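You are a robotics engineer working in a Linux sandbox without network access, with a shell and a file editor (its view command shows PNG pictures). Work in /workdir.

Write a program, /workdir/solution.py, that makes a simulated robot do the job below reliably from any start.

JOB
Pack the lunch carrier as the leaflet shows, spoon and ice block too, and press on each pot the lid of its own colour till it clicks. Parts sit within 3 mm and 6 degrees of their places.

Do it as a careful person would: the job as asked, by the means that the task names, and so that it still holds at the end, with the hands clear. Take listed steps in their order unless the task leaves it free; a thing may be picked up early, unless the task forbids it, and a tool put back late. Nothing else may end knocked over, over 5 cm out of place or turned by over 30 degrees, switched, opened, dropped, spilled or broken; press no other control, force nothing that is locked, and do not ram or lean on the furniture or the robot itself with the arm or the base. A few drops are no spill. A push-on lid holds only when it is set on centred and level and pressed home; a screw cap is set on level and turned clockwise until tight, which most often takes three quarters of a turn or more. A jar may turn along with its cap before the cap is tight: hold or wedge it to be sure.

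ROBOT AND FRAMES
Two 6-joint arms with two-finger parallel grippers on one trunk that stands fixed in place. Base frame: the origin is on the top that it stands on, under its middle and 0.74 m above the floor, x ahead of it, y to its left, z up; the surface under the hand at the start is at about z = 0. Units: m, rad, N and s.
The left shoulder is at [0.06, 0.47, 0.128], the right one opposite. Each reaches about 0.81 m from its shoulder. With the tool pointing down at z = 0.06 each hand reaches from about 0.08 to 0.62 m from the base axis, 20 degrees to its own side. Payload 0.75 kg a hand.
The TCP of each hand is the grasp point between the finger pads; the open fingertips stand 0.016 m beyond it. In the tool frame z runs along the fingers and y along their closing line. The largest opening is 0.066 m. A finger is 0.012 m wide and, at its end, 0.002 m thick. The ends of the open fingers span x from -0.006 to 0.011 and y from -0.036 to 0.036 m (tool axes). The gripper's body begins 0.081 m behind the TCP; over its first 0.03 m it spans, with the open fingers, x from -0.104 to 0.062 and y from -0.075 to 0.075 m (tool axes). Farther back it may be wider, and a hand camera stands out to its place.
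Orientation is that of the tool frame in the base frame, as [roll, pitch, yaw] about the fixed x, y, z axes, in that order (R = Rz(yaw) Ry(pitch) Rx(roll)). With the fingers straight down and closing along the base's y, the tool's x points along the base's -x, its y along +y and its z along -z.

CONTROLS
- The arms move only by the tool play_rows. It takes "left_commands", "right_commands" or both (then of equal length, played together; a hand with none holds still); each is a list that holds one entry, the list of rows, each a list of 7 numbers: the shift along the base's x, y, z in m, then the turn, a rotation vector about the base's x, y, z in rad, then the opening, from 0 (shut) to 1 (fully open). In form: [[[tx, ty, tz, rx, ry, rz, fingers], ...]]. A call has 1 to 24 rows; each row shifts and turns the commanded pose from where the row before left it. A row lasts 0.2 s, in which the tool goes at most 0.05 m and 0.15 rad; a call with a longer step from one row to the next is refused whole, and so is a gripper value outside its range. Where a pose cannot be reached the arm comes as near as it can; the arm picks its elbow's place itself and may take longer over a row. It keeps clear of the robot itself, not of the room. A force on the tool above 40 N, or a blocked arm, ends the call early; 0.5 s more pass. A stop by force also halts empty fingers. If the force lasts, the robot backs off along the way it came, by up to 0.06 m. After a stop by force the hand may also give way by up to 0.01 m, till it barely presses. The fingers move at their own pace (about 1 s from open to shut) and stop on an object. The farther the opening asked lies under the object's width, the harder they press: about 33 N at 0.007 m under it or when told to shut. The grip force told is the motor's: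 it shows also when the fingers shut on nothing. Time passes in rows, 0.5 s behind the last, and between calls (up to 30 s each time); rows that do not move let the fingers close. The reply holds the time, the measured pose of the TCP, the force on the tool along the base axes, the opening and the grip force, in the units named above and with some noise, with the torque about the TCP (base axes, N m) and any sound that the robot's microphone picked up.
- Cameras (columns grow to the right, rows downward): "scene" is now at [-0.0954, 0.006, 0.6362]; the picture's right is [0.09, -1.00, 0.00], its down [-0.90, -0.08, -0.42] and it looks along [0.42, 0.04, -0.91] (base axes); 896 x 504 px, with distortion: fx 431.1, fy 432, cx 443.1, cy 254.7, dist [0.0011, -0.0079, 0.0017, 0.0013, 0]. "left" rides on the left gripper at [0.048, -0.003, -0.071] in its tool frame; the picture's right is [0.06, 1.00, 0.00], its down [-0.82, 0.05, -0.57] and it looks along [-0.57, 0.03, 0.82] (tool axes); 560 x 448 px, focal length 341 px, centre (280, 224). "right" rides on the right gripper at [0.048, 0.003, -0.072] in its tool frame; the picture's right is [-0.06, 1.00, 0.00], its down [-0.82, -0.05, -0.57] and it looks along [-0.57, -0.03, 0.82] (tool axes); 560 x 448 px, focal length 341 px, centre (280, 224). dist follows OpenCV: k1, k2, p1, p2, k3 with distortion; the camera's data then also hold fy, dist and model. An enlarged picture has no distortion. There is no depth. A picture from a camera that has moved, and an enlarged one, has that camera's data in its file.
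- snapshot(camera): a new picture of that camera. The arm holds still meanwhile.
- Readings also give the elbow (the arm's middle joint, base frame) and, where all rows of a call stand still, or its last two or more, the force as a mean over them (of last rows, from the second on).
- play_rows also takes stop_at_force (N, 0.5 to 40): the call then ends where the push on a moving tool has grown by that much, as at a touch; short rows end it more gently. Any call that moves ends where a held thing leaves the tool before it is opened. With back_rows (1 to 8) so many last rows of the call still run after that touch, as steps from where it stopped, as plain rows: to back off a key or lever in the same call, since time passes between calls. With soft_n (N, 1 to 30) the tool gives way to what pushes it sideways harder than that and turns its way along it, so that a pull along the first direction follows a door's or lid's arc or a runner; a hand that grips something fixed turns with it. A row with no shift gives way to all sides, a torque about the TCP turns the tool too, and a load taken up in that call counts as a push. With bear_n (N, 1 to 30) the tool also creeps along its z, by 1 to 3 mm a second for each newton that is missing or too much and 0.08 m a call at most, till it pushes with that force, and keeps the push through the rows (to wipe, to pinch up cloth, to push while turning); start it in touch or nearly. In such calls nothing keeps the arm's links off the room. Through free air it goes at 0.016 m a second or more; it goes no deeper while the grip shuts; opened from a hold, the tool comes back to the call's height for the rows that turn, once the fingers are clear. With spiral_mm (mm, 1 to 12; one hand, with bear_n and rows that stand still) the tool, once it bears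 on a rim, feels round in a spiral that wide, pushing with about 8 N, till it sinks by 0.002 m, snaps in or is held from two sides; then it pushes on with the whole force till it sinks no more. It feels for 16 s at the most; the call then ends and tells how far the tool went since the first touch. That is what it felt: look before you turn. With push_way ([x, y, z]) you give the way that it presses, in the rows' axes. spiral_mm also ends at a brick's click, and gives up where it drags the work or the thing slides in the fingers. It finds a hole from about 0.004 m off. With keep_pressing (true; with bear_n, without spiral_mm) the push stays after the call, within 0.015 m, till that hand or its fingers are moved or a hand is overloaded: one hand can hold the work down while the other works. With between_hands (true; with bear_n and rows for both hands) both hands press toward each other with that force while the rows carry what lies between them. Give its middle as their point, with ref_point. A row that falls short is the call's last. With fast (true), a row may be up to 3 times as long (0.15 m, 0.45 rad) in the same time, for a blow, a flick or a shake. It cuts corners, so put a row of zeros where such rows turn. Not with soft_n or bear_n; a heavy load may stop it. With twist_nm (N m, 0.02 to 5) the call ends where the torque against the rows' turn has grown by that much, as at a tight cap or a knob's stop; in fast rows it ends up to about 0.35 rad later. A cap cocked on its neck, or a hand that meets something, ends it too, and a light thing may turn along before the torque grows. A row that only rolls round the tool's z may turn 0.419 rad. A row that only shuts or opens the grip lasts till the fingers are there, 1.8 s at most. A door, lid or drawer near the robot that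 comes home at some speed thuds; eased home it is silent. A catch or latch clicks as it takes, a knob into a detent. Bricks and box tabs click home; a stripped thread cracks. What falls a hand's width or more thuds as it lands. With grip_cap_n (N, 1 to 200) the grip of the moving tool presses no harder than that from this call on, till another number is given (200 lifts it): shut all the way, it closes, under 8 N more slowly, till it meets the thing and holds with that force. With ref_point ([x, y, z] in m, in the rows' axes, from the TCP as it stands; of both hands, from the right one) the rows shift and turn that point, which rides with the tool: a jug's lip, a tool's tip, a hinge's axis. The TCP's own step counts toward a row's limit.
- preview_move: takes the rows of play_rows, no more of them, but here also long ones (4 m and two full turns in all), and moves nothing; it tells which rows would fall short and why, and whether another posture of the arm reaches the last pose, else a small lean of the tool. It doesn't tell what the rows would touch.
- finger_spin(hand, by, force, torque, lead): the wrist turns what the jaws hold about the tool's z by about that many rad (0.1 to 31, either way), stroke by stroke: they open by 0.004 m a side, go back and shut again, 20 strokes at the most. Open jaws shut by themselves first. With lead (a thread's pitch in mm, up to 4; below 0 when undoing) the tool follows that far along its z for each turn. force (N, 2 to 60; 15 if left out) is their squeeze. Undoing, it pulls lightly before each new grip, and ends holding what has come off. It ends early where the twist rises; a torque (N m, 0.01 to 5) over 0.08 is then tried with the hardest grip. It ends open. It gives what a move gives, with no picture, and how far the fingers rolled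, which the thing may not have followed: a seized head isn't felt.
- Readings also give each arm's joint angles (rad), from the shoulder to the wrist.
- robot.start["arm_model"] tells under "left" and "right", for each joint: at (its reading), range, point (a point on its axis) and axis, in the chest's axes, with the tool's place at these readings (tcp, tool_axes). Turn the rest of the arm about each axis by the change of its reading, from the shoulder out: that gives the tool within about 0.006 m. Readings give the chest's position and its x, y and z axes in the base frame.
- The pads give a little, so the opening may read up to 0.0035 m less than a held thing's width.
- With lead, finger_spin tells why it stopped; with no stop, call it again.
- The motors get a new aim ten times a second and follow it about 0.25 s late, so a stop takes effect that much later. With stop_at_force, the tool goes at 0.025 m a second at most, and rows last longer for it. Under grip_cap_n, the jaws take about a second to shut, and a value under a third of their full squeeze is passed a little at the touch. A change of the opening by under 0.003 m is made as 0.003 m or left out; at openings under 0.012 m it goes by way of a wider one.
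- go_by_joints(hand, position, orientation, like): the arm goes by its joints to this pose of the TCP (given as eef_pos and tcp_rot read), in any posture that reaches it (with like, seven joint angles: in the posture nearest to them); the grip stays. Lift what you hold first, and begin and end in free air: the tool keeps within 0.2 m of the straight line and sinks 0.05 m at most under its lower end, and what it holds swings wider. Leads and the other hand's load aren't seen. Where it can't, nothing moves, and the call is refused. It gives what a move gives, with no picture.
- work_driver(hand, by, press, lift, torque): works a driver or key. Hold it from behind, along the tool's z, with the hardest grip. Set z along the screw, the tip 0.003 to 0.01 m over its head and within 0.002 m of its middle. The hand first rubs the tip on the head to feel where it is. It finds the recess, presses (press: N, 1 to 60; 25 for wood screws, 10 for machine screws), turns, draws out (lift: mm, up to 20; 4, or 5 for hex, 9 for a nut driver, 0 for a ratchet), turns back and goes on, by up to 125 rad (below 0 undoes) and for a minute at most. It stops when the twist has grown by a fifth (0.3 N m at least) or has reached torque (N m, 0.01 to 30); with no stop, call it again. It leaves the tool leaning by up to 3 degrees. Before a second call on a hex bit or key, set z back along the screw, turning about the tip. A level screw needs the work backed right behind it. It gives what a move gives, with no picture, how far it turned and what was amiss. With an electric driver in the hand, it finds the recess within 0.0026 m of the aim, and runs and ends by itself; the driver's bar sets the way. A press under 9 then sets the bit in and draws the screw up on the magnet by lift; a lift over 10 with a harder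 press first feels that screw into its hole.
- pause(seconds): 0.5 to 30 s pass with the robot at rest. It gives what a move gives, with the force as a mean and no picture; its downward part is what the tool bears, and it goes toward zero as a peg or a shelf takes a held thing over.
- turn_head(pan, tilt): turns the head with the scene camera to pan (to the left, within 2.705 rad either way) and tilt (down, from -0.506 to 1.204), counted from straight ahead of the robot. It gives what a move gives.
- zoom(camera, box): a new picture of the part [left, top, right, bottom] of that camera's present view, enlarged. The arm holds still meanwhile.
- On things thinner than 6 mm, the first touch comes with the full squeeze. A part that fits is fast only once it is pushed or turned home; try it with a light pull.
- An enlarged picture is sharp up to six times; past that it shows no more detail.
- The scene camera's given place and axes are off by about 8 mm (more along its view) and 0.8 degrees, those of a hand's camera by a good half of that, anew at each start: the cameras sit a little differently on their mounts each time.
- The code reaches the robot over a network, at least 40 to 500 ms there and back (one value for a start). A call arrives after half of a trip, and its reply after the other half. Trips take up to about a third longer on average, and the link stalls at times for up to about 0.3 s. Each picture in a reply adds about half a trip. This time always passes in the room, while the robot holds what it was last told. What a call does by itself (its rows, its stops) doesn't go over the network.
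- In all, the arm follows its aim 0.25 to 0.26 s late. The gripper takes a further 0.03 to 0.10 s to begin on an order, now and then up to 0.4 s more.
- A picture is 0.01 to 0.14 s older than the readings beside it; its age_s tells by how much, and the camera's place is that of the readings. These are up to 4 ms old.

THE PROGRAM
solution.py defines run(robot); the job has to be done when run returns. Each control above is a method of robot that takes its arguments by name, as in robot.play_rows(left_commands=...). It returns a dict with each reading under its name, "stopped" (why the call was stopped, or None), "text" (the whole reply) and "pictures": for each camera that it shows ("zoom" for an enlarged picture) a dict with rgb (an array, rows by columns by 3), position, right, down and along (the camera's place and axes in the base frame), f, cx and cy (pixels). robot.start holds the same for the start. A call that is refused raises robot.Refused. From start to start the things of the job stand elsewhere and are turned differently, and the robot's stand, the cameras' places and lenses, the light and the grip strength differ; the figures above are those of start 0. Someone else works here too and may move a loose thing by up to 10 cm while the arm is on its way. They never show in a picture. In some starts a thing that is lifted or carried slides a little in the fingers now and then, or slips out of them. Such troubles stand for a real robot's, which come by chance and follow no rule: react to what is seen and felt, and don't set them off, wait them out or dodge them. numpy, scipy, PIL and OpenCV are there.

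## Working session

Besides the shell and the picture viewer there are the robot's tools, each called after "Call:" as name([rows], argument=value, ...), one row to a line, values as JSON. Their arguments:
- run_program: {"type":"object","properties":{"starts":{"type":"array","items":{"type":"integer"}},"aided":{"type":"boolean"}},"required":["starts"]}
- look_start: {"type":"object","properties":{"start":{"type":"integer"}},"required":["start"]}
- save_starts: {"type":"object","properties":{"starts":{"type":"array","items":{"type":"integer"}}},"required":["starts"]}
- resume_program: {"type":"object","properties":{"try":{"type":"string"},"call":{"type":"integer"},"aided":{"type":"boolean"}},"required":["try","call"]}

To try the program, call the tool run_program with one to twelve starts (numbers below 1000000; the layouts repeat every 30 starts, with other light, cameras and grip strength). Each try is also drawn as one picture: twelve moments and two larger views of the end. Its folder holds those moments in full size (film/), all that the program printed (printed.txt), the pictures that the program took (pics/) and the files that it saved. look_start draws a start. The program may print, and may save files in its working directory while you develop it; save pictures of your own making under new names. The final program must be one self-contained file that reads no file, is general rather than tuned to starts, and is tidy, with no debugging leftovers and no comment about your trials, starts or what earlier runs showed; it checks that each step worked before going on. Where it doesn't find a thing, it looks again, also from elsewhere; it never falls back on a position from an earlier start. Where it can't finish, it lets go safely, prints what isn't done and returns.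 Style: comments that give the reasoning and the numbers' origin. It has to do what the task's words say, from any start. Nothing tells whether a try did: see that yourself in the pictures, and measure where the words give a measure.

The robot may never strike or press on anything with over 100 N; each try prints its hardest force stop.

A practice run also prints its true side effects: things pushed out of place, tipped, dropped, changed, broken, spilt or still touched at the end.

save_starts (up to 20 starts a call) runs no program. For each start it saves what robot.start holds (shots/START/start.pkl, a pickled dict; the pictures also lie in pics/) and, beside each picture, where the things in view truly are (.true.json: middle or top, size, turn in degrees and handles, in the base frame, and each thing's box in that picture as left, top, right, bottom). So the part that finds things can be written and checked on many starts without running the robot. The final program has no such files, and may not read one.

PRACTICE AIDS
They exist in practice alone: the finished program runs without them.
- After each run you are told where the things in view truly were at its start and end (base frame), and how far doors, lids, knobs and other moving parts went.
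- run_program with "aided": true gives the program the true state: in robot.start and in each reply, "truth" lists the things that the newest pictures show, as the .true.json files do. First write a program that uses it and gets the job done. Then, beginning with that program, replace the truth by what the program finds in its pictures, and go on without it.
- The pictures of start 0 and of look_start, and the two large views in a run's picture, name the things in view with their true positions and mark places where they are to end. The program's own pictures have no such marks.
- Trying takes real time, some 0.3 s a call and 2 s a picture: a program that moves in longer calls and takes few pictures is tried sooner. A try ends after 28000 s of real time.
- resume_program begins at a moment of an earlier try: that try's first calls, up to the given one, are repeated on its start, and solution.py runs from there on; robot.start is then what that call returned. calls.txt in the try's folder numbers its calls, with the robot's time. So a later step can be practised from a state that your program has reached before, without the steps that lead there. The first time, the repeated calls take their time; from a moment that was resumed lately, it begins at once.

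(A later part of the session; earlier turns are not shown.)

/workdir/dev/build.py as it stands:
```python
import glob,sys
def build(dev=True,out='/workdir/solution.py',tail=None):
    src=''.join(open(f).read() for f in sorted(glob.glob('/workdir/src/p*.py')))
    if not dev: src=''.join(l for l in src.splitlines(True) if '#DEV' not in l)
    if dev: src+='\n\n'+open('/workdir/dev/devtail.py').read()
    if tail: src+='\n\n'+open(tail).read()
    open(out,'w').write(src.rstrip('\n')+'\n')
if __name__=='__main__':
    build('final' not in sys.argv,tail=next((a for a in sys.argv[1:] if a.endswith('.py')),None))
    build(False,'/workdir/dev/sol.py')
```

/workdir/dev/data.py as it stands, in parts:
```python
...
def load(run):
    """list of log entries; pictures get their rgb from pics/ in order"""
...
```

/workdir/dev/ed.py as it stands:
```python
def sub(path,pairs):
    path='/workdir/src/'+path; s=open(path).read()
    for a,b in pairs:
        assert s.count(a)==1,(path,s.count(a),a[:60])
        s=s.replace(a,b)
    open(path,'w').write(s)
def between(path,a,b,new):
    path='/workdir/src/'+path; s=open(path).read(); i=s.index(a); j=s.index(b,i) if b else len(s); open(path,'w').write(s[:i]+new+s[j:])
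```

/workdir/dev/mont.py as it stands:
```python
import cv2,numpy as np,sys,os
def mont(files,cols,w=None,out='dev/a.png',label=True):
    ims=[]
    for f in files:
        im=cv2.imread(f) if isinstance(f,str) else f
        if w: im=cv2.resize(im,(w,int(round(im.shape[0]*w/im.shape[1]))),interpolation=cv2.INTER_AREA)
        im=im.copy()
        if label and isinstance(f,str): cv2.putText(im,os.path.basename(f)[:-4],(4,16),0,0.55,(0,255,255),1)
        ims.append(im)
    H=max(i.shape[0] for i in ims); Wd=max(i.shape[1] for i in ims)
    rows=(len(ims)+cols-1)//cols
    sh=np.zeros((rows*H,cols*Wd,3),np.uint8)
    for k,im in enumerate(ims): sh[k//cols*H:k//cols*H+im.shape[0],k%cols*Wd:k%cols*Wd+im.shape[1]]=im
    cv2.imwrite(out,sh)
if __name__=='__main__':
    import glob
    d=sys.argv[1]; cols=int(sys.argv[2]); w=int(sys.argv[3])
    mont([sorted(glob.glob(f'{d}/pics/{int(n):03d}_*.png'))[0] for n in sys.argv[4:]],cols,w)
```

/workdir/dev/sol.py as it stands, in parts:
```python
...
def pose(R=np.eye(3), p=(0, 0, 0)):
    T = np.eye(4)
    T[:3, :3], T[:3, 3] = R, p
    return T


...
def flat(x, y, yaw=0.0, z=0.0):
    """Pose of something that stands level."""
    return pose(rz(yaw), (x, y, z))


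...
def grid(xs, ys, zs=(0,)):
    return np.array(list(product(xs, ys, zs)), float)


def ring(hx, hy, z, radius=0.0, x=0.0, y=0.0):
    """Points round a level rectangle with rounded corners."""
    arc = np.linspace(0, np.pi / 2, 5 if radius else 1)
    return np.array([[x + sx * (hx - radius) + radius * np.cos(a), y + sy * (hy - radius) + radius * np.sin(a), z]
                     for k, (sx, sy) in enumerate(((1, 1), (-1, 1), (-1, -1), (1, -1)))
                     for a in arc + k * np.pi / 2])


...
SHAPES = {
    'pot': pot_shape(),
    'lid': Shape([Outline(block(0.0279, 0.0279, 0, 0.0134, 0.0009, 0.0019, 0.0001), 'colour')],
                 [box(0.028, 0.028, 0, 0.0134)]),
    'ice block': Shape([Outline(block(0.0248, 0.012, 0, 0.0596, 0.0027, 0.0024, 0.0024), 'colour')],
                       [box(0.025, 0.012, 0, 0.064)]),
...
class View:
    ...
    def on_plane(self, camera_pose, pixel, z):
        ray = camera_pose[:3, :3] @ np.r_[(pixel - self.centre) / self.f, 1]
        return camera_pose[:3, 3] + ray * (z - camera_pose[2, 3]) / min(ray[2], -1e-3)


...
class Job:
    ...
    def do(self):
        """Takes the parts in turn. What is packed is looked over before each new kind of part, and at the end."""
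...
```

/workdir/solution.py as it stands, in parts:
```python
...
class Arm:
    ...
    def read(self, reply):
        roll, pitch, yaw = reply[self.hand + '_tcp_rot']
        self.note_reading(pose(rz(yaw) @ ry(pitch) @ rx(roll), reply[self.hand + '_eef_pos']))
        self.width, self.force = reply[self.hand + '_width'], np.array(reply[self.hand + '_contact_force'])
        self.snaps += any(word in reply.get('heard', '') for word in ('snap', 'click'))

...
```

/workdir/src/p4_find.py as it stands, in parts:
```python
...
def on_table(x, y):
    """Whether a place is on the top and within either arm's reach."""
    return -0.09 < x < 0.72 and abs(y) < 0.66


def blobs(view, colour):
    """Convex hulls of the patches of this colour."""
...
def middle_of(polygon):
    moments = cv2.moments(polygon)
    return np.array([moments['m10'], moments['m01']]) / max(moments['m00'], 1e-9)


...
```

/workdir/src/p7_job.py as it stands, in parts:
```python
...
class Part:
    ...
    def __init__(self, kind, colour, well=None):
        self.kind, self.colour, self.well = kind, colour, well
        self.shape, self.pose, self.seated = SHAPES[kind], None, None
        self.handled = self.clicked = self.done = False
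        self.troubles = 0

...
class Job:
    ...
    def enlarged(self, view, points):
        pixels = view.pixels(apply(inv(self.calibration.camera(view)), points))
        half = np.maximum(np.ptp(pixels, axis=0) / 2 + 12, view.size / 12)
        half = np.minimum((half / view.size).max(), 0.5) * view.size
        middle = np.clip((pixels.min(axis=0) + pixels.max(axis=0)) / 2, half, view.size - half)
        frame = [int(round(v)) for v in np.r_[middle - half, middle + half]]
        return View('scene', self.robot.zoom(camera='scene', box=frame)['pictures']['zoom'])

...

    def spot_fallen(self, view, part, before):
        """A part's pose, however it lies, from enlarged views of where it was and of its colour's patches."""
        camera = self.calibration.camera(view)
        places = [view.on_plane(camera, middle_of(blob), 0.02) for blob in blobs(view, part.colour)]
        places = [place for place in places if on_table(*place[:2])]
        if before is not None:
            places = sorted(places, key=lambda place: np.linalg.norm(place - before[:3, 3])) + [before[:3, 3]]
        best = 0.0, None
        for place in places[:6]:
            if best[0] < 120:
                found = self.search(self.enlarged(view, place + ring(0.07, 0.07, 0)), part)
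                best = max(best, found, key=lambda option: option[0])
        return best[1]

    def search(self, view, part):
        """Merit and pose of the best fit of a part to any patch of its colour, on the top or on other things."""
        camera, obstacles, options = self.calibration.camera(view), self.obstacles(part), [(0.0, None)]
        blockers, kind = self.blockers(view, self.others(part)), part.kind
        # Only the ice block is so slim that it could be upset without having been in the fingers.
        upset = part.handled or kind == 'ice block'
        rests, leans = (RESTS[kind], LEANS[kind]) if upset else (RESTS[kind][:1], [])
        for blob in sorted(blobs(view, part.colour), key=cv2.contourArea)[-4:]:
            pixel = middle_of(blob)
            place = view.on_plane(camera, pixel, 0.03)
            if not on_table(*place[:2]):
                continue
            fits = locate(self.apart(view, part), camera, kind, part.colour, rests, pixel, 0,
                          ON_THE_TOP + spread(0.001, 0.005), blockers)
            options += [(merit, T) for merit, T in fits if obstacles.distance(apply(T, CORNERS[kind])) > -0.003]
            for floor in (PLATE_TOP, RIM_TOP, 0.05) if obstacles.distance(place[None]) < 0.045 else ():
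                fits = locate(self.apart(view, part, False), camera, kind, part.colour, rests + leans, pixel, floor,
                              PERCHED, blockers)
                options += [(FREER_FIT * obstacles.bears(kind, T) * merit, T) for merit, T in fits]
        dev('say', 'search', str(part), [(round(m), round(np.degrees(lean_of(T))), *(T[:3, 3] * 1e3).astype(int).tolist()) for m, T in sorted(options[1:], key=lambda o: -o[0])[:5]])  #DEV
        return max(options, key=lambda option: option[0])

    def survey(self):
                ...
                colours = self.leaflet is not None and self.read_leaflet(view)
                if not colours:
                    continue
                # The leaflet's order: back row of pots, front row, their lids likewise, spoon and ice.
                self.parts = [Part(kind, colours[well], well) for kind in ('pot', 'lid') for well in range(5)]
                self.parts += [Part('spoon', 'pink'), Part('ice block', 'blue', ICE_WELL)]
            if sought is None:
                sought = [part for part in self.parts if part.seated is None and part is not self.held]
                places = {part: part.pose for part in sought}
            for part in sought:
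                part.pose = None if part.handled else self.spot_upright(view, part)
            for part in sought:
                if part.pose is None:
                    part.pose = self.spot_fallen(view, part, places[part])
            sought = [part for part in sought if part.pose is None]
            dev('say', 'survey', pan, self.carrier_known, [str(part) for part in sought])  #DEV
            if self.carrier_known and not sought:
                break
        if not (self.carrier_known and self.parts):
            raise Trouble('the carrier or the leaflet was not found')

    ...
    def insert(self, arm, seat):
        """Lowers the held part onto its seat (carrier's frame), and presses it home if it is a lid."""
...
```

```bash
cd /workdir && for f in runs/02[67]_*/dev.txt; do grep -h "TRUE [a-z]* pot \[" $f | tr -d '[]' | awk -v f=$f '$NF>150 && $(NF-2)<30{a[$3]++} END{for(k in a) print f,k,a[k]}'; done; cat dev/resume.py; python dev/resume.py 021_start126 101 && tail -5 solution.py | cut -c1-200
```

```text
"""resume.py RUN CALL [exp.py] : solution.py that restores the job's state logged at CALL (a mark, else a view) and goes on"""
import sys; sys.path.insert(0,'/workdir/dev')
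import pickle,base64,build
from show import rundir
L=pickle.load(open(rundir(sys.argv[1])+'/log.pkl','rb')); n=int(sys.argv[2])
st=[e[-1] for e in L if e[0]=='mark' and e[1]==n] or [e[-1] for e in L if e[0]=='view' and e[1]==n]
start=next((e[2] for e in L if e[0]=='start0'),L[0][2])
blob=base64.b64encode(pickle.dumps((start,st[-1]))).decode()
t=f'''
import base64 as _b64
def _run(robot):
    robot.start,s=_pk.loads(_b64.b64decode("{blob}")); _LOG.append(('start0',0,robot.start))
    job=restore(Job(robot),s); experiment(job)
def experiment(job): job.do()
'''+(open(sys.argv[3]).read() if len(sys.argv)>3 else '')
open('/tmp/tail.py','w').write(t); build.build(True,tail='/tmp/tail.py')
import base64 as _b64
def _run(robot):
    robot.start,s=_pk.loads(_b64.b64decode("gASV1nYAAAAAAAB9lCiMB3N0b3BwZWSUTowEdGV4dJRY7wIAAGNsb2NrOiAwLjAKbGVmdF9lZWZfcG9zOiBbMC4yNzkzLCAwLjIxNzIsIDAuMzIyMV0KbGVmdF90Y3Bfcm90OiBbMy4xMzEsIC0wLjAwOSwg
    job=restore(Job(robot),s); experiment(job)
def experiment(job): job.do()
```

Call:
resume_program(try="021_start126", call=101)

```text
start 126: the program ran to its end; ended at 910 s after 333 calls; force stops 0; side effects: none; picture: runs/029_start126/film.png
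truly, at the start (base frame, m): lunch carrier middle [0.349, 0.028, 0.014], turned 78.0 degrees; carrot pot middle [0.222, 0.243, 0.022], turned -51.0 degrees; pea pot middle [0.056, 0.116, 0.022], turned 31.0 degrees; plum pot middle [0.384, 0.3, 0.022], turned -81.0 degrees; mango pot middle [0.134, -0.009, 0.022], turned -50.0 degrees; beetroot pot middle [0.536, 0.293, 0.022], turned -15.0 degrees; ice block middle [0.197, 0.409, 0.032], turned 85.0 degrees; feeding spoon middle [0.441, -0.327, 0.006], turned 118.0 degrees; orange pot lid middle [0.308, -0.181, 0.007], turned 54.0 degrees; green pot lid middle [0.126, -0.201, 0.007], turned 5.0 degrees; purple pot lid middle [0.322, -0.289, 0.007], turned -88.0 degrees; yellow pot lid middle [0.249, -0.376, 0.007], turned -153.0 degrees; red pot lid middle [0.149, -0.1, 0.007], turned -136.0 degrees; leaflet middle [0.609, 0.007, 0.133], turned -89.0 degrees
truly, at the end (base frame, m): lunch carrier middle [0.349, 0.028, 0.014], turned 78.0 degrees; carrot pot middle [0.273, -0.037, 0.032], turned -12.0 degrees; pea pot middle [0.291, 0.042, 0.032], turned -102.0 degrees; plum pot middle [0.307, 0.119, 0.032], turned -102.0 degrees; mango pot middle [0.35, -0.055, 0.032], turned -102.0 degrees; beetroot pot middle [0.368, 0.025, 0.032], turned -12.0 degrees; ice block middle [0.386, 0.102, 0.042], turned 78.0 degrees; feeding spoon middle [0.429, 0.003, 0.024], turned 78.0 degrees; orange pot lid middle [0.273, -0.037, 0.052], turned 78.0 degrees; green pot lid middle [0.291, 0.042, 0.052], turned -12.0 degrees; purple pot lid middle [0.307, 0.119, 0.052], turned -102.0 degrees; yellow pot lid middle [0.35, -0.055, 0.052], turned 168.0 degrees; red pot lid middle [0.368, 0.025, 0.052], turned -102.0 degrees
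The carrier is packed.
real 733 cpu 132 pics 81
```

```bash
cd /workdir && grep "MOVE\|search" runs/029_start126/dev.txt | head -9 | cut -c1-130; python dev/build.py
```

```text
[5] search yellow pot []
[6] search yellow pot []
[11] search yellow pot []
[12] search yellow pot []
[15] search yellow pot []
[16] search yellow pot []
[17] search yellow pot [(266, 180, 158, 27, 44), (266, 180, 158, 27, 45), (266, 180, 158, 27, 44), (266, 180, 158, 27, 44), (266, 
[17] MOVE yellow pot left 0.38 -38 [0.42  0.262 0.025]
[21] search yellow pot []
```

```bash
cd /workdir/dev && ls ../runs/029_start126/pics | grep png | head -12 | tr '\n' ' '; python show2.py 4 400 029_126:1,2,3,4,5,6,8,10
```

```text
132_scene.png 133_zoom.png 134_zoom.png 139_scene.png 140_zoom.png 141_zoom.png 144_scene.png 145_zoom.png 146_zoom.png 148_zoom.png 153_left.png 157_left.png 
```

View /workdir/dev/a.png

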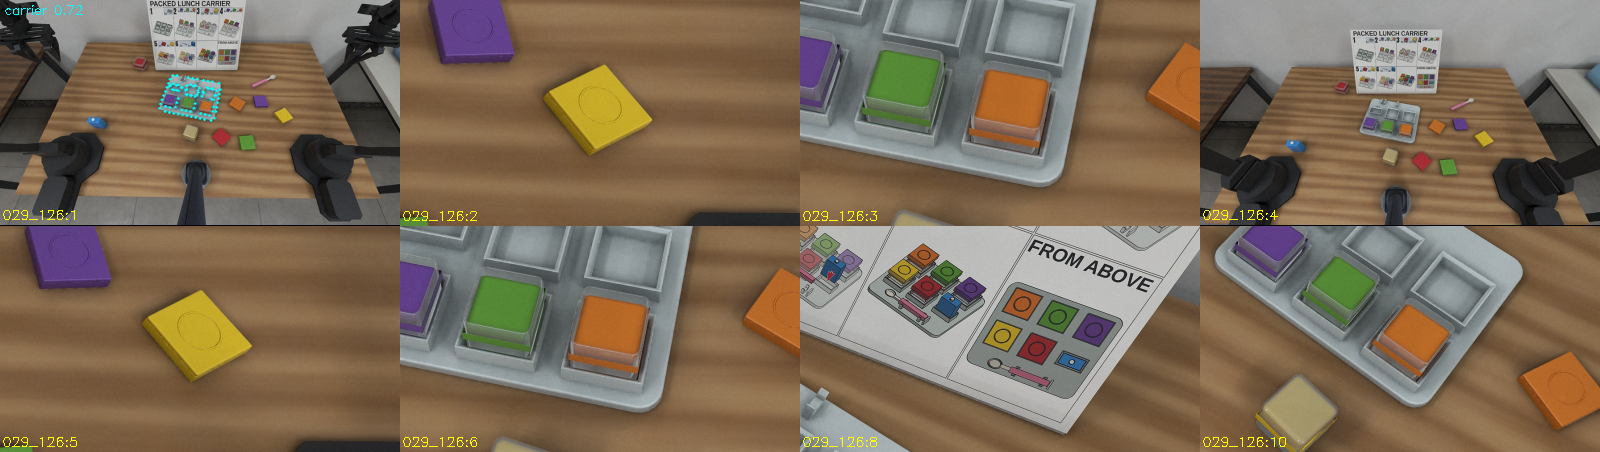

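```bash
cd /workdir && python - <<'E'
import sys; sys.path.insert(0,'/workdir/dev')
from ed import *
between('p7_job.py','    def spot_fallen(','    def search(','''    def spot_fallen(self, view, part):
        """A part's pose, however it lies, from enlarged views of its colour's patches and of where it was."""
        camera = self.calibration.camera(view)
        places = [view.on_plane(camera, middle_of(blob), 0.02) for blob in blobs(view, part.colour)]
        places = [place for place in places if on_table(*place[:2])]
        around = []
        if part.last_place is not None:
            places = sorted(places, key=lambda place: np.linalg.norm(place - part.last_place))[:5] + [part.last_place]
            # An overturned pot is too pale to make a patch until it is enlarged. One such view spans 0.15 x 0.27 m.
            around = part.last_place + grid((0, -0.11, 0.11), (0, -0.2, 0.2))[1:]
        best = 0.0, None
        for place, enough in [(place, 120) for place in places[:6]] + [(place, 45) for place in around]:
            if best[0] < enough and on_table(*place[:2]):
                found = self.search(self.enlarged(view, place + ring(0.07, 0.07, 0)), part)
                best = max(best, found, key=lambda option: option[0])
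        return best[1]

''')
sub('p7_job.py',[
("""        self.shape, self.pose, self.seated = SHAPES[kind], None, None
""","""        self.shape, self.pose, self.seated, self.last_place = SHAPES[kind], None, None, None
"""),
("""                places = {part: part.pose for part in sought}
            for part in sought:
""","""            for part in sought:
                if part.pose is not None:
                    part.last_place = np.r_[part.pose[:2, 3], 0.02]
"""),
("self.spot_fallen(view, part, places[part])","self.spot_fallen(view, part)"),
])
E
cat dev/exp_flip.py
```

```text
def tip(job,part,turn=np.pi/2):
    ob=job.obstacles(part); moves=[]
    for hand,q,way,t in product(hands_near(part.pose),range(4),(-1,1),(.6,.75,.9)):
        g=grasp_of(part.kind,part.pose,hand,q,way*t)
        if g:
            new=tool_pose((0,0,0),0,way*(t-turn))@inv(g.tool)
            if lean_of(new)>lean_of(part.pose)+1: moves.append(Move(holding_cost(job.calibration,part.kind,part.pose,g,ob)+2*abs(t-turn/2),g,new))
    m=min(moves,key=lambda m:m.cost); a=put_aside(job.calibration,part.kind,m.grasp,m.target,ob)
    dev('say','TIP',str(part),m.grasp.hand,round(m.cost,1),round(a.cost,1),a.target[:3,3].round(3))
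    if m.cost>10 or a.cost>10: raise Trouble('no room')
    arm=job.take_over(m.grasp.hand); job.pick(arm,part,m.grasp)
    try: job.set_down(arm,a.target)
    except Trouble as e:
        if job.held: raise
        dev('say','T',e)
    if lean_of(a.target)>2.5:
        part.pose=a.target; c=apply(a.target,SHAPES[part.kind].solids[0].pose[:3,3])[:2]; b=np.arctan2(*(c-shoulder(arm.hand)[:2])[::-1]); arm.opening=.066
        for h,z in ((0,.115),(.9,.075)):
            job.travel(arm,tool_pose((*(c-.012*rz(b+h)[:2,0]),z),b+h)); v=arm.look(); dev('say','GAL',v.pic,str(part))
def _run(robot):
    job=Job(robot); job.survey(); P=job.parts
    for k in (0,1,2,3,4,5,7,8):
        try: tip(job,P[k]); tip(job,P[k])
        except (Trouble,ValueError) as e:
            dev('say','TROUBLE',e)
            for arm in job.arms.values(): arm.set_opening(.066)
            job.held=None
    for arm in job.arms.values(): job.park(arm)
    v=job.scene_view(); dev('say','SCENE',v.pic)
    for p in P[:10]:
        if p.handled: z=job.enlarged(v,p.pose[:3,3]+ring(.07,.07,0)); dev('say','GAL',z.pic,str(p))
    dev('mark','end')
```

```bash
cd /workdir && cat > /tmp/exp_off.py <<'E'
def experiment(job):
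    r=np.random.default_rng(0)
    for p in job.parts[:5]:
        a=r.uniform(0,6.3); p.pose=flat(.1*np.cos(a),.13*np.sin(a))@p.pose
    job.do()
E
python - <<'E'
import pickle
for s in (8,11,22):
    L=pickle.load(open(f'/workdir/runs/025_start{s}/log.pkl','rb')); n=[e[1] for e in L if e[0]=='mark'][-1]; tr={}
    for e in L:
        if e[0]=='call':
            T=e[4].get('truth') or []
            for t in (T['things'] if isinstance(T,dict) else T): tr[t['name']]=t.get('tilt')
    print(s,n,{k:v for k,v in tr.items() if v})
E
```

```text
8 330 {'carrot pot': 90, 'pea pot': 90, 'plum pot': 180}
11 264 {'carrot pot': 90, 'plum pot': 180, 'mango pot': 166}
22 239 {'carrot pot': 180, 'pea pot': 90, 'plum pot': 180, 'mango pot': 90, 'beetroot pot': 90, 'yellow pot lid': 180}
```

```bash
cd /workdir && python dev/resume.py 025_start22 239 /tmp/exp_off.py && python -c "import ast;ast.parse(open('solution.py').read())"
```

```text
(no output)
```

Call:
resume_program(try="025_start22", call=239)

```text
start 22: the program ran to its end; ended at 1703 s after 552 calls; force stops 0; side effects: none; picture: runs/030_start22/film.png
truly, at the start (base frame, m): lunch carrier middle [0.306, 0.0, 0.014], turned -90.0 degrees; carrot pot middle [0.17, 0.174, 0.022], turned -77.0 degrees; pea pot middle [0.259, 0.218, 0.022], turned -88.0 degrees; plum pot middle [0.456, -0.046, 0.022], turned -87.0 degrees; mango pot middle [0.047, 0.169, 0.022], turned -84.0 degrees; beetroot pot middle [0.363, 0.386, 0.022], turned 82.0 degrees; ice block middle [0.087, 0.252, 0.032], turned 150.0 degrees; feeding spoon middle [0.352, -0.364, 0.006], turned -43.0 degrees; orange pot lid middle [0.143, 0.014, 0.007], turned -108.0 degrees; green pot lid middle [0.271, -0.25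, 0.007], turned -18.0 degrees; purple pot lid middle [0.097, -0.108, 0.007], turned 152.0 degrees; yellow pot lid middle [0.171, -0.333, 0.007], turned 175.0 degrees; red pot lid middle [0.152, -0.232, 0.007], turned 7.0 degrees; leaflet middle [0.604, -0.017, 0.133], turned -89.0 degrees
truly, at the end (base frame, m): lunch carrier middle [0.306, 0.0, 0.014], turned -90.0 degrees; carrot pot middle [0.368, 0.081, 0.032], turned -180.0 degrees; pea pot middle [0.367, 0.0, 0.032], turned 0.0 degrees; plum pot middle [0.368, -0.08, 0.032], turned 90.0 degrees; mango pot middle [0.286, 0.08, 0.032], turned -90.0 degrees; beetroot pot middle [0.286, 0.0, 0.032], turned -180.0 degrees; ice block middle [0.287, -0.08, 0.042], turned -90.0 degrees; feeding spoon middle [0.223, 0.007, 0.024], turned -90.0 degrees; orange pot lid middle [0.368, 0.081, 0.052], turned -89.0 degrees; green pot lid middle [0.367, 0.0, 0.052], turned 0.0 degrees; purple pot lid middle [0.368, -0.08, 0.052], turned 180.0 degrees; yellow pot lid middle [0.286, 0.08, 0.052], turned 0.0 degrees; red pot lid middle [0.286, 0.0, 0.052], turned 0.0 degrees
the purple pot is not where it was
The carrier is packed.
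real 1168 cpu 319 pics 135
```

```bash
cd /workdir && python dev/build.py && awk 'length>120' dev/sol.py && cp -r src dev/bak/src_031 && grep -c "experiment\|DROP" solution.py
```

```text
0
```

Call:
run_program(starts=[234,235,236,237,238,239,240,241,242,243,244,245])

```text
start 234: the program ran to its end; ended at 696 s after 393 calls; force stops 0; side effects: none; picture: runs/031_start234/film.png
truly, at the start (base frame, m): lunch carrier middle [0.352, -0.004, 0.014], turned -91.0 degrees; carrot pot middle [0.21, 0.331, 0.022], turned -109.0 degrees; pea pot middle [0.305, 0.293, 0.022], turned -52.0 degrees; plum pot middle [0.408, 0.224, 0.022], turned -77.0 degrees; mango pot middle [0.417, 0.345, 0.022], turned -147.0 degrees; beetroot pot middle [0.32, 0.174, 0.022], turned -147.0 degrees; ice block middle [0.184, 0.142, 0.032], turned 111.0 degrees; feeding spoon middle [0.446, -0.348, 0.006], turned 64.0 degrees; orange pot lid middle [0.342, -0.409, 0.007], turned 114.0 degrees; green pot lid middle [0.105, -0.099, 0.007], turned 60.0 degrees; purple pot lid middle [0.294, -0.279, 0.007], turned -111.0 degrees; yellow pot lid middle [0.135, -0.332, 0.007], turned -44.0 degrees; red pot lid middle [0.419, -0.212, 0.007], turned -75.0 degrees; leaflet middle [0.595, 0.017, 0.133], turned -94.0 degrees
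truly, at the end (base frame, m): lunch carrier middle [0.353, -0.003, 0.014], turned -91.0 degrees; carrot pot middle [0.414, 0.077, 0.032], turned 179.0 degrees; pea pot middle [0.415, -0.003, 0.032], turned 89.0 degrees; plum pot middle [0.412, -0.085, 0.032], turned -91.0 degrees; mango pot middle [0.335, 0.078, 0.032], turned 179.0 degrees; beetroot pot middle [0.334, -0.002, 0.032], turned 179.0 degrees; ice block middle [0.332, -0.083, 0.042], turned -91.0 degrees; feeding spoon middle [0.269, 0.005, 0.024], turned -91.0 degrees; orange pot lid middle [0.414, 0.077, 0.052], turned 179.0 degrees; green pot lid middle [0.415, -0.003, 0.052], turned 89.0 degrees; purple pot lid middle [0.412, -0.085, 0.052], turned -90.0 degrees; yellow pot lid middle [0.335, 0.078, 0.052], turned 179.0 degrees; red pot lid middle [0.334, -0.002, 0.052], turned -91.0 degrees
The carrier is packed.
real 628 cpu 31 pics 91

start 235: the program ran to its end; ended at 610 s after 375 calls; force stops 0; side effects: none; picture: runs/031_start235/film.png
truly, at the start (base frame, m): lunch carrier middle [0.345, 0.055, 0.014], turned 85.0 degrees; carrot pot middle [0.455, 0.383, 0.022], turned 112.0 degrees; pea pot middle [0.177, 0.361, 0.022], turned 48.0 degrees; plum pot middle [0.046, 0.149, 0.022], turned 28.0 degrees; mango pot middle [0.162, 0.139, 0.022], turned 143.0 degrees; beetroot pot middle [0.407, 0.287, 0.022], turned 4.0 degrees; ice block middle [0.29, 0.31, 0.032], turned 147.0 degrees; feeding spoon middle [0.413, -0.298, 0.006], turned -25.0 degrees; orange pot lid middle [0.286, -0.32, 0.007], turned -168.0 degrees; green pot lid middle [0.154, -0.01, 0.007], turned 139.0 degrees; purple pot lid middle [0.117, -0.327, 0.007], turned -13.0 degrees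; yellow pot lid middle [0.231, -0.232, 0.007], turned 3.0 degrees; red pot lid middle [0.403, -0.175, 0.007], turned 79.0 degrees; leaflet middle [0.574, 0.049, 0.133], turned -89.0 degrees
truly, at the end (base frame, m): lunch carrier middle [0.344, 0.052, 0.014], turned 86.0 degrees; carrot pot middle [0.278, -0.024, 0.032], turned -4.0 degrees; pea pot middle [0.282, 0.057, 0.032], turned -4.0 degrees; plum pot middle [0.288, 0.137, 0.032], turned -4.0 degrees; mango pot middle [0.356, -0.03, 0.032], turned -94.0 degrees; beetroot pot middle [0.362, 0.05, 0.032], turned -4.0 degrees; ice block middle [0.367, 0.132, 0.042], turned 86.0 degrees; feeding spoon middle [0.425, 0.04, 0.024], turned 86.0 degrees; orange pot lid middle [0.278, -0.024, 0.052], turned -94.0 degrees; green pot lid middle [0.282, 0.057, 0.052], turned 86.0 degrees; purple pot lid middle [0.288, 0.137, 0.052], turned 176.0 degrees; yellow pot lid middle [0.356, -0.03, 0.052], turned -4.0 degrees; red pot lid middle [0.362, 0.05, 0.052], turned 86.0 degrees
The carrier is packed.
real 578 cpu 33 pics 85

start 236: the program ran to its end; ended at 583 s after 340 calls; force stops 0; side effects: none; picture: runs/031_start236/film.png
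truly, at the start (base frame, m): lunch carrier middle [0.241, 0.046, 0.014], turned 167.0 degrees; carrot pot middle [0.267, 0.4, 0.022], turned 156.0 degrees; pea pot middle [0.41, 0.245, 0.022], turned 84.0 degrees; plum pot middle [0.231, 0.314, 0.022], turned 122.0 degrees; mango pot middle [0.315, 0.244, 0.022], turned 151.0 degrees; beetroot pot middle [0.121, 0.334, 0.022], turned -110.0 degrees; ice block middle [0.464, 0.398, 0.032], turned -157.0 degrees; feeding spoon middle [0.395, -0.433, 0.006], turned 174.0 degrees; orange pot lid middle [0.375, -0.35, 0.007], turned -175.0 degrees; green pot lid middle [0.553, -0.247, 0.007], turned -2.0 degrees; purple pot lid middle [0.312, -0.262, 0.007], turned 20.0 degrees; yellow pot lid middle [0.201, -0.311, 0.007], turned -59.0 degrees; red pot lid middle [0.357, -0.142, 0.007], turned 69.0 degrees; leaflet middle [0.588, 0.124, 0.133], turned -97.0 degrees
truly, at the end (base frame, m): lunch carrier middle [0.241, 0.046, 0.014], turned 167.0 degrees; carrot pot middle [0.305, -0.031, 0.032], turned -13.0 degrees; pea pot middle [0.227, -0.014, 0.032], turned -13.0 degrees; plum pot middle [0.149, 0.005, 0.032], turned 77.0 degrees; mango pot middle [0.323, 0.048, 0.032], turned 77.0 degrees; beetroot pot middle [0.245, 0.066, 0.032], turned -103.0 degrees; ice block middle [0.166, 0.084, 0.042], turned 167.0 degrees; feeding spoon middle [0.266, 0.125, 0.024], turned 167.0 degrees; orange pot lid middle [0.305, -0.031, 0.052], turned -103.0 degrees; green pot lid middle [0.227, -0.014, 0.052], turned 77.0 degrees; purple pot lid middle [0.149, 0.005, 0.052], turned 77.0 degrees; yellow pot lid middle [0.323, 0.048, 0.052], turned 77.0 degrees; red pot lid middle [0.245, 0.066, 0.052], turned 77.0 degrees
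The carrier is packed.
real 526 cpu 34 pics 86

start 237: the program ran to its end; ended at 625 s after 400 calls; force stops 0; side effects: none; picture: runs/031_start237/film.png
truly, at the start (base frame, m): lunch carrier middle [0.306, 0.1, 0.014], turned -90.0 degrees; carrot pot middle [0.077, 0.115, 0.022], turned -106.0 degrees; pea pot middle [0.568, 0.347, 0.022], turned 124.0 degrees; plum pot middle [0.295, 0.325, 0.022], turned -56.0 degrees; mango pot middle [0.475, 0.316, 0.022], turned -1.0 degrees; beetroot pot middle [0.081, 0.243, 0.022], turned 43.0 degrees; ice block middle [0.474, 0.133, 0.032], turned -108.0 degrees; feeding spoon middle [0.54, -0.255, 0.006], turned -170.0 degrees; orange pot lid middle [0.186, -0.089, 0.007], turned -171.0 degrees; green pot lid middle [0.157, 0.074, 0.007], turned 101.0 degrees; purple pot lid middle [0.45, -0.161, 0.007], turned 98.0 degrees; yellow pot lid middle [0.293, -0.223, 0.007], turned -175.0 degrees; red pot lid middle [0.319, -0.141, 0.007], turned -72.0 degrees; leaflet middle [0.611, 0.046, 0.133], turned -91.0 degrees
truly, at the end (base frame, m): lunch carrier middle [0.307, 0.101, 0.014], turned -90.0 degrees; carrot pot middle [0.369, 0.18, 0.032], turned -90.0 degrees; pea pot middle [0.367, 0.101, 0.032], turned -90.0 degrees; plum pot middle [0.368, 0.02, 0.032], turned -90.0 degrees; mango pot middle [0.288, 0.18, 0.032], turned -90.0 degrees; beetroot pot middle [0.287, 0.1, 0.032], turned 0.0 degrees; ice block middle [0.287, 0.022, 0.042], turned -90.0 degrees; feeding spoon middle [0.225, 0.109, 0.024], turned -90.0 degrees; orange pot lid middle [0.369, 0.18, 0.052], turned -90.0 degrees; green pot lid middle [0.367, 0.101, 0.052], turned 0.0 degrees; purple pot lid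 middle [0.368, 0.02, 0.052], turned 180.0 degrees; yellow pot lid middle [0.288, 0.18, 0.052], turned -180.0 degrees; red pot lid middle [0.287, 0.1, 0.052], turned 180.0 degrees
the orange lid has moved
The carrier is packed.
real 582 cpu 28 pics 90

start 238: the program ran to its end; ended at 533 s after 337 calls; force stops 0; side effects: none; picture: runs/031_start238/film.png
truly, at the start (base frame, m): lunch carrier middle [0.198, 0.018, 0.014], turned 5.0 degrees; carrot pot middle [0.37, 0.465, 0.022], turned -115.0 degrees; pea pot middle [0.091, 0.221, 0.022], turned -35.0 degrees; plum pot middle [0.208, 0.226, 0.022], turned -53.0 degrees; mango pot middle [0.305, 0.262, 0.022], turned 36.0 degrees; beetroot pot middle [0.412, 0.162, 0.022], turned -94.0 degrees; ice block middle [0.339, 0.172, 0.032], turned 138.0 degrees; feeding spoon middle [0.432, -0.351, 0.006], turned 5.0 degrees; orange pot lid middle [0.081, -0.188, 0.007], turned 22.0 degrees; green pot lid middle [0.398, -0.236, 0.007], turned 55.0 degrees; purple pot lid middle [0.189, -0.143, 0.007], turned 94.0 degrees; yellow pot lid middle [0.258, -0.235, 0.007], turned -31.0 degrees; red pot lid middle [0.239, -0.375, 0.007], turned 93.0 degrees; leaflet middle [0.58, -0.023, 0.133], turned -91.0 degrees
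truly, at the end (base frame, m): lunch carrier middle [0.198, 0.019, 0.014], turned 5.0 degrees; carrot pot middle [0.114, 0.073, 0.032], turned -175.0 degrees; pea pot middle [0.193, 0.079, 0.032], turned 4.0 degrees; plum pot middle [0.273, 0.087, 0.032], turned -85.0 degrees; mango pot middle [0.12, -0.007, 0.032], turned 5.0 degrees; beetroot pot middle [0.198, -0.001, 0.032], turned -175.0 degrees; ice block middle [0.278, 0.007, 0.042], turned -175.0 degrees; feeding spoon middle [0.197, -0.066, 0.024], turned 5.0 degrees; orange pot lid middle [0.114, 0.073, 0.052], turned 5.0 degrees; green pot lid middle [0.193, 0.079, 0.052], turned 94.0 degrees; purple pot lid middle [0.273, 0.087, 0.052], turned 95.0 degrees; yellow pot lid middle [0.12, -0.007, 0.052], turned 5.0 degrees; red pot lid middle [0.198, -0.001, 0.052], turned -175.0 degrees
the pink spoon has moved
The carrier is packed.
real 490 cpu 19 pics 83

start 239: the program ran to its end; ended at 653 s after 365 calls; force stops 0; side effects: none; picture: runs/031_start239/film.png
truly, at the start (base frame, m): lunch carrier middle [0.313, 0.144, 0.014], turned -100.0 degrees; carrot pot middle [0.333, 0.442, 0.022], turned -49.0 degrees; pea pot middle [0.227, 0.457, 0.022], turned -16.0 degrees; plum pot middle [0.025, 0.312, 0.022], turned 152.0 degrees; mango pot middle [0.078, 0.219, 0.022], turned 31.0 degrees; beetroot pot middle [0.181, 0.332, 0.022], turned -9.0 degrees; ice block middle [0.374, 0.538, 0.032], turned 147.0 degrees; feeding spoon middle [0.498, -0.277, 0.006], turned -66.0 degrees; orange pot lid middle [0.293, -0.227, 0.007], turned 121.0 degrees; green pot lid middle [0.13, 0.017, 0.007], turned 153.0 degrees; purple pot lid middle [0.126, -0.153, 0.007], turned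 80.0 degrees; yellow pot lid middle [0.089, -0.248, 0.007], turned -154.0 degrees; red pot lid middle [0.277, -0.128, 0.007], turned -56.0 degrees
truly, at the end (base frame, m): lunch carrier middle [0.313, 0.144, 0.014], turned -100.0 degrees; carrot pot middle [0.389, 0.21, 0.032], turned -10.0 degrees; pea pot middle [0.374, 0.132, 0.032], turned -10.0 degrees; plum pot middle [0.36, 0.055, 0.032], turned 170.0 degrees; mango pot middle [0.308, 0.227, 0.032], turned 80.0 degrees; beetroot pot middle [0.294, 0.147, 0.032], turned -11.0 degrees; ice block middle [0.28, 0.069, 0.042], turned 80.0 degrees; feeding spoon middle [0.233, 0.166, 0.024], turned -100.0 degrees; orange pot lid middle [0.389, 0.21, 0.052], turned -100.0 degrees; green pot lid middle [0.374, 0.132, 0.052], turned -100.0 degrees; purple pot lid middle [0.36, 0.055, 0.052], turned -10.0 degrees; yellow pot lid middle [0.308, 0.227, 0.052], turned -101.0 degrees; red pot lid middle [0.294, 0.147, 0.052], turned 79.0 degrees
The carrier is packed.
real 560 cpu 29 pics 90

start 240: the program ran to its end; ended at 686 s after 423 calls; force stops 0; side effects: none; picture: runs/031_start240/film.png
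truly, at the start (base frame, m): lunch carrier middle [0.333, -0.012, 0.014], turned -80.0 degrees; carrot pot middle [0.284, 0.211, 0.022], turned -68.0 degrees; pea pot middle [0.131, 0.332, 0.022], turned 23.0 degrees; plum pot middle [0.108, 0.01, 0.022], turned 127.0 degrees; mango pot middle [0.389, 0.23, 0.022], turned -128.0 degrees; beetroot pot middle [0.209, 0.413, 0.022], turned -162.0 degrees; ice block middle [0.16, 0.128, 0.032], turned -45.0 degrees; feeding spoon middle [0.522, -0.383, 0.006], turned -111.0 degrees; orange pot lid middle [0.229, -0.22, 0.007], turned 150.0 degrees; green pot lid middle [0.416, -0.209, 0.007], turned 123.0 degrees; purple pot lid middle [0.052, -0.146, 0.007], turned -45.0 degrees; yellow pot lid middle [0.321, -0.266, 0.007], turned 82.0 degrees; red pot lid middle [0.176, -0.329, 0.007], turned 77.0 degrees; leaflet middle [0.582, -0.066, 0.133], turned -90.0 degrees
truly, at the end (base frame, m): lunch carrier middle [0.334, -0.011, 0.014], turned -80.0 degrees; carrot pot middle [0.379, 0.079, 0.032], turned -80.0 degrees; pea pot middle [0.393, -0.001, 0.032], turned -170.0 degrees; plum pot middle [0.407, -0.08, 0.032], turned 100.0 degrees; mango pot middle [0.301, 0.064, 0.032], turned -170.0 degrees; beetroot pot middle [0.315, -0.014, 0.032], turned 10.0 degrees; ice block middle [0.328, -0.092, 0.042], turned 99.0 degrees; feeding spoon middle [0.251, -0.02, 0.024], turned -80.0 degrees; orange pot lid middle [0.379, 0.079, 0.052], turned -170.0 degrees; green pot lid middle [0.393, -0.001, 0.052], turned 100.0 degrees; purple pot lid middle [0.407, -0.08, 0.052], turned -80.0 degrees; yellow pot lid middle [0.301, 0.064, 0.052], turned 100.0 degrees; red pot lid middle [0.315, -0.014, 0.052], turned 10.0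 degrees
The carrier is packed.
real 649 cpu 30 pics 95

start 241: the program ran to its end; ended at 719 s after 422 calls; force stops 0; side effects: none; picture: runs/031_start241/film.png
truly, at the start (base frame, m): lunch carrier middle [0.352, -0.116, 0.014], turned -99.0 degrees; carrot pot middle [0.102, -0.049, 0.022], turned -108.0 degrees; pea pot middle [0.328, 0.194, 0.022], turned 123.0 degrees; plum pot middle [0.31, 0.278, 0.022], turned 163.0 degrees; mango pot middle [0.427, 0.104, 0.022], turned -102.0 degrees; beetroot pot middle [0.496, 0.193, 0.022], turned 73.0 degrees; ice block middle [0.131, 0.027, 0.032], turned -179.0 degrees; feeding spoon middle [0.427, -0.444, 0.006], turned 65.0 degrees; orange pot lid middle [0.091, -0.317, 0.007], turned -43.0 degrees; green pot lid middle [0.138, -0.202, 0.007], turned -156.0 degrees; purple pot lid middle [0.21, -0.478, 0.007], turned -108.0 degrees; yellow pot lid middle [0.313, -0.329, 0.007], turned 27.0 degrees; red pot lid middle [0.415, -0.321, 0.007], turned -109.0 degrees; leaflet middle [0.599, -0.118, 0.133], turned -87.0 degrees
truly, at the end (base frame, m): lunch carrier middle [0.353, -0.114, 0.014], turned -99.0 degrees; carrot pot middle [0.425, -0.044, 0.032], turned -99.0 degrees; pea pot middle [0.414, -0.124, 0.032], turned 82.0 degrees; plum pot middle [0.4, -0.203, 0.032], turned -9.0 degrees; mango pot middle [0.346, -0.033, 0.032], turned 81.0 degrees; beetroot pot middle [0.335, -0.111, 0.032], turned -9.0 degrees; ice block middle [0.321, -0.191, 0.042], turned 81.0 degrees; feeding spoon middle [0.272, -0.095, 0.024], turned -98.0 degrees; orange pot lid middle [0.425, -0.044, 0.052], turned 81.0 degrees; green pot lid middle [0.414, -0.124, 0.052], turned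 172.0 degrees; purple pot lid middle [0.4, -0.203, 0.052], turned -99.0 degrees; yellow pot lid middle [0.346, -0.033, 0.052], turned 81.0 degrees; red pot lid middle [0.335, -0.111, 0.052], turned -9.0 degrees
the green pot has moved
The carrier is packed.
real 656 cpu 41 pics 100

start 242: the program ran to its end; ended at 791 s after 393 calls; force stops 0; side effects: none; picture: runs/031_start242/film.png
truly, at the start (base frame, m): lunch carrier middle [0.304, 0.052, 0.014], turned -99.0 degrees; carrot pot middle [0.302, 0.351, 0.022], turned -116.0 degrees; pea pot middle [0.112, 0.039, 0.022], turned -16.0 degrees; plum pot middle [0.119, 0.272, 0.022], turned 113.0 degrees; mango pot middle [0.391, 0.468, 0.022], turned 32.0 degrees; beetroot pot middle [0.316, 0.258, 0.022], turned 53.0 degrees; ice block middle [0.231, 0.44, 0.032], turned -145.0 degrees; feeding spoon middle [0.261, -0.304, 0.006], turned 36.0 degrees; orange pot lid middle [0.253, -0.149, 0.007], turned -14.0 degrees; green pot lid middle [0.116, 0.134, 0.007], turned -102.0 degrees; purple pot lid middle [0.419, -0.226, 0.007], turned -52.0 degrees; yellow pot lid middle [0.066, -0.297, 0.007], turned -111.0 degrees; red pot lid middle [0.108, -0.124, 0.007], turned -61.0 degrees
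truly, at the end (base frame, m): lunch carrier middle [0.304, 0.051, 0.014], turned -100.0 degrees; carrot pot middle [0.378, 0.119, 0.032], turned -99.0 degrees; pea pot middle [0.363, 0.042, 0.032], turned -100.0 degrees; plum pot middle [0.349, -0.038, 0.032], turned -100.0 degrees; mango pot middle [0.298, 0.132, 0.032], turned -100.0 degrees; beetroot pot middle [0.285, 0.056, 0.032], turned -10.0 degrees; ice block middle [0.271, -0.023, 0.042], turned 80.0 degrees; feeding spoon middle [0.223, 0.071, 0.024], turned -99.0 degrees; orange pot lid middle [0.378, 0.119, 0.052], turned 81.0 degrees; green pot lid middle [0.363, 0.042, 0.052], turned -100.0 degrees; purple pot lid middle [0.349, -0.038, 0.052], turned 80.0 degrees; yellow pot lid middle [0.298, 0.132, 0.052], turned 80.0 degrees; red pot lid middle [0.285, 0.056, 0.052], turned -100.0 degrees
the purple pot has moved
The carrier is packed.
real 696 cpu 45 pics 94

start 243: the program ran to its end; ended at 704 s after 390 calls; force stops 0; side effects: none; picture: runs/031_start243/film.png
truly, at the start (base frame, m): lunch carrier middle [0.306, -0.1, 0.014], turned -90.0 degrees; carrot pot middle [0.308, 0.126, 0.022], turned -113.0 degrees; pea pot middle [0.311, 0.226, 0.022], turned -146.0 degrees; plum pot middle [0.104, 0.093, 0.022], turned -121.0 degrees; mango pot middle [0.396, 0.281, 0.022], turned 120.0 degrees; beetroot pot middle [0.111, -0.152, 0.022], turned 138.0 degrees; ice block middle [0.173, 0.285, 0.032], turned 33.0 degrees; feeding spoon middle [0.394, -0.549, 0.006], turned 22.0 degrees; orange pot lid middle [0.326, -0.325, 0.007], turned 100.0 degrees; green pot lid middle [0.057, -0.283, 0.007], turned -17.0 degrees; purple pot lid middle [0.167, -0.302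, 0.007], turned -95.0 degrees; yellow pot lid middle [0.235, -0.523, 0.007], turned 105.0 degrees; red pot lid middle [0.479, -0.387, 0.007], turned -67.0 degrees; leaflet middle [0.524, -0.098, 0.133], turned -90.0 degrees
truly, at the end (base frame, m): lunch carrier middle [0.307, -0.099, 0.014], turned -90.0 degrees; carrot pot middle [0.367, -0.02, 0.032], turned -180.0 degrees; pea pot middle [0.369, -0.099, 0.032], turned -180.0 degrees; plum pot middle [0.369, -0.179, 0.032], turned -180.0 degrees; mango pot middle [0.288, -0.018, 0.032], turned 90.0 degrees; beetroot pot middle [0.288, -0.1, 0.032], turned -180.0 degrees; ice block middle [0.287, -0.179, 0.042], turned -90.0 degrees; feeding spoon middle [0.223, -0.102, 0.026], turned -88.0 degrees; orange pot lid middle [0.367, -0.02, 0.052], turned -180.0 degrees; green pot lid middle [0.369, -0.099, 0.052], turned 0.0 degrees; purple pot lid middle [0.369, -0.179, 0.052], turned -90.0 degrees; yellow pot lid middle [0.288, -0.018, 0.052], turned 180.0 degrees; red pot lid middle [0.288, -0.1, 0.052], turned 90.0 degrees
The carrier is packed.
real 636 cpu 41 pics 97

start 244: the program ran to its end; ended at 1090 s after 528 calls; force stops 0; side effects: none; picture: runs/031_start244/film.png
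truly, at the start (base frame, m): lunch carrier middle [0.239, 0.016, 0.014], turned -95.0 degrees; carrot pot middle [0.309, 0.261, 0.022], turned 28.0 degrees; pea pot middle [0.449, 0.346, 0.022], turned -15.0 degrees; plum pot middle [0.045, 0.101, 0.022], turned 167.0 degrees; mango pot middle [0.069, 0.242, 0.022], turned 104.0 degrees; beetroot pot middle [0.443, 0.067, 0.022], turned -148.0 degrees; ice block middle [0.393, 0.236, 0.032], turned 140.0 degrees; feeding spoon middle [0.542, -0.298, 0.006], turned 10.0 degrees; orange pot lid middle [0.309, -0.187, 0.007], turned 57.0 degrees; green pot lid middle [0.215, -0.171, 0.007], turned 109.0 degrees; purple pot lid middle [0.253, -0.289, 0.007], turned 48.0 degrees; yellow pot lid middle [0.035, -0.191, 0.007], turned -76.0 degrees; red pot lid middle [0.377, -0.282, 0.007], turned -49.0 degrees; leaflet middle [0.601, 0.031, 0.133], turned -92.0 degrees
truly, at the end (base frame, m): lunch carrier middle [0.239, 0.016, 0.014], turned -94.0 degrees; carrot pot middle [0.306, 0.091, 0.032], turned -4.0 degrees; pea pot middle [0.301, 0.012, 0.032], turned -95.0 degrees; plum pot middle [0.295, -0.067, 0.032], turned -94.0 degrees; mango pot middle [0.226, 0.098, 0.032], turned 86.0 degrees; beetroot pot middle [0.219, 0.019, 0.032], turned 176.0 degrees; ice block middle [0.213, -0.062, 0.042], turned 86.0 degrees; feeding spoon middle [0.157, 0.028, 0.024], turned -94.0 degrees; orange pot lid middle [0.306, 0.091, 0.052], turned 86.0 degrees; green pot lid middle [0.301, 0.012, 0.052], turned 85.0 degrees; purple pot lid middle [0.295, -0.067, 0.052], turned 86.0 degrees; yellow pot lid middle [0.226, 0.098, 0.052], turned -94.0 degrees; red pot lid middle [0.219, 0.019, 0.052], turned -4.0 degrees
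stopped in row 8 (left hand): the held thing left the tool; the commanded pose is now the measured one
stopped in row 11 (right hand): the held thing left the tool; the commanded pose is now the measured one
the orange lid has moved
stopped in row 18 (left hand): the held thing left the tool; the commanded pose is now the measured one
stopped in row 7 (left hand): the held thing left the tool; the commanded pose is now the measured one
the orange lid has moved
The carrier is packed.
real 1074 cpu 280 pics 128

start 245: the program ran to its end; ended at 640 s after 339 calls; force stops 0; side effects: none; picture: runs/031_start245/film.png
truly, at the start (base frame, m): lunch carrier middle [0.306, 0.0, 0.014], turned -90.0 degrees; carrot pot middle [0.091, 0.288, 0.022], turned -121.0 degrees; pea pot middle [0.369, 0.419, 0.022], turned 115.0 degrees; plum pot middle [0.313, 0.176, 0.022], turned 161.0 degrees; mango pot middle [0.411, 0.302, 0.022], turned 39.0 degrees; beetroot pot middle [0.177, 0.372, 0.022], turned 148.0 degrees; ice block middle [0.453, 0.157, 0.032], turned -123.0 degrees; feeding spoon middle [0.42, -0.396, 0.006], turned -126.0 degrees; orange pot lid middle [0.268, -0.194, 0.007], turned 100.0 degrees; green pot lid middle [0.391, -0.249, 0.007], turned 42.0 degrees; purple pot lid middle [0.309, -0.342, 0.007], turned 180.0 degrees; yellow pot lid middle [0.143, -0.163, 0.007], turned -73.0 degrees; red pot lid middle [0.046, -0.328, 0.007], turned -76.0 degrees; leaflet middle [0.6, -0.052, 0.133], turned -91.0 degrees
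truly, at the end (base frame, m): lunch carrier middle [0.307, 0.001, 0.014], turned -90.0 degrees; carrot pot middle [0.368, 0.081, 0.032], turned -180.0 degrees; pea pot middle [0.367, 0.0, 0.032], turned 0.0 degrees; plum pot middle [0.367, -0.08, 0.032], turned 0.0 degrees; mango pot middle [0.288, 0.081, 0.032], turned 0.0 degrees; beetroot pot middle [0.287, 0.001, 0.032], turned 90.0 degrees; ice block middle [0.288, -0.079, 0.042], turned 90.0 degrees; feeding spoon middle [0.224, 0.006, 0.024], turned -89.0 degrees; orange pot lid middle [0.368, 0.081, 0.052], turned -90.0 degrees; green pot lid middle [0.367, 0.0, 0.052], turned 90.0 degrees; purple pot lid middle [0.367, -0.08, 0.052], turned -90.0 degrees; yellow pot lid middle [0.288, 0.081, 0.052], turned -90.0 degrees; red pot lid middle [0.287, 0.001, 0.052], turned -90.0 degrees
The carrier is packed.
real 571 cpu 22 pics 83
```

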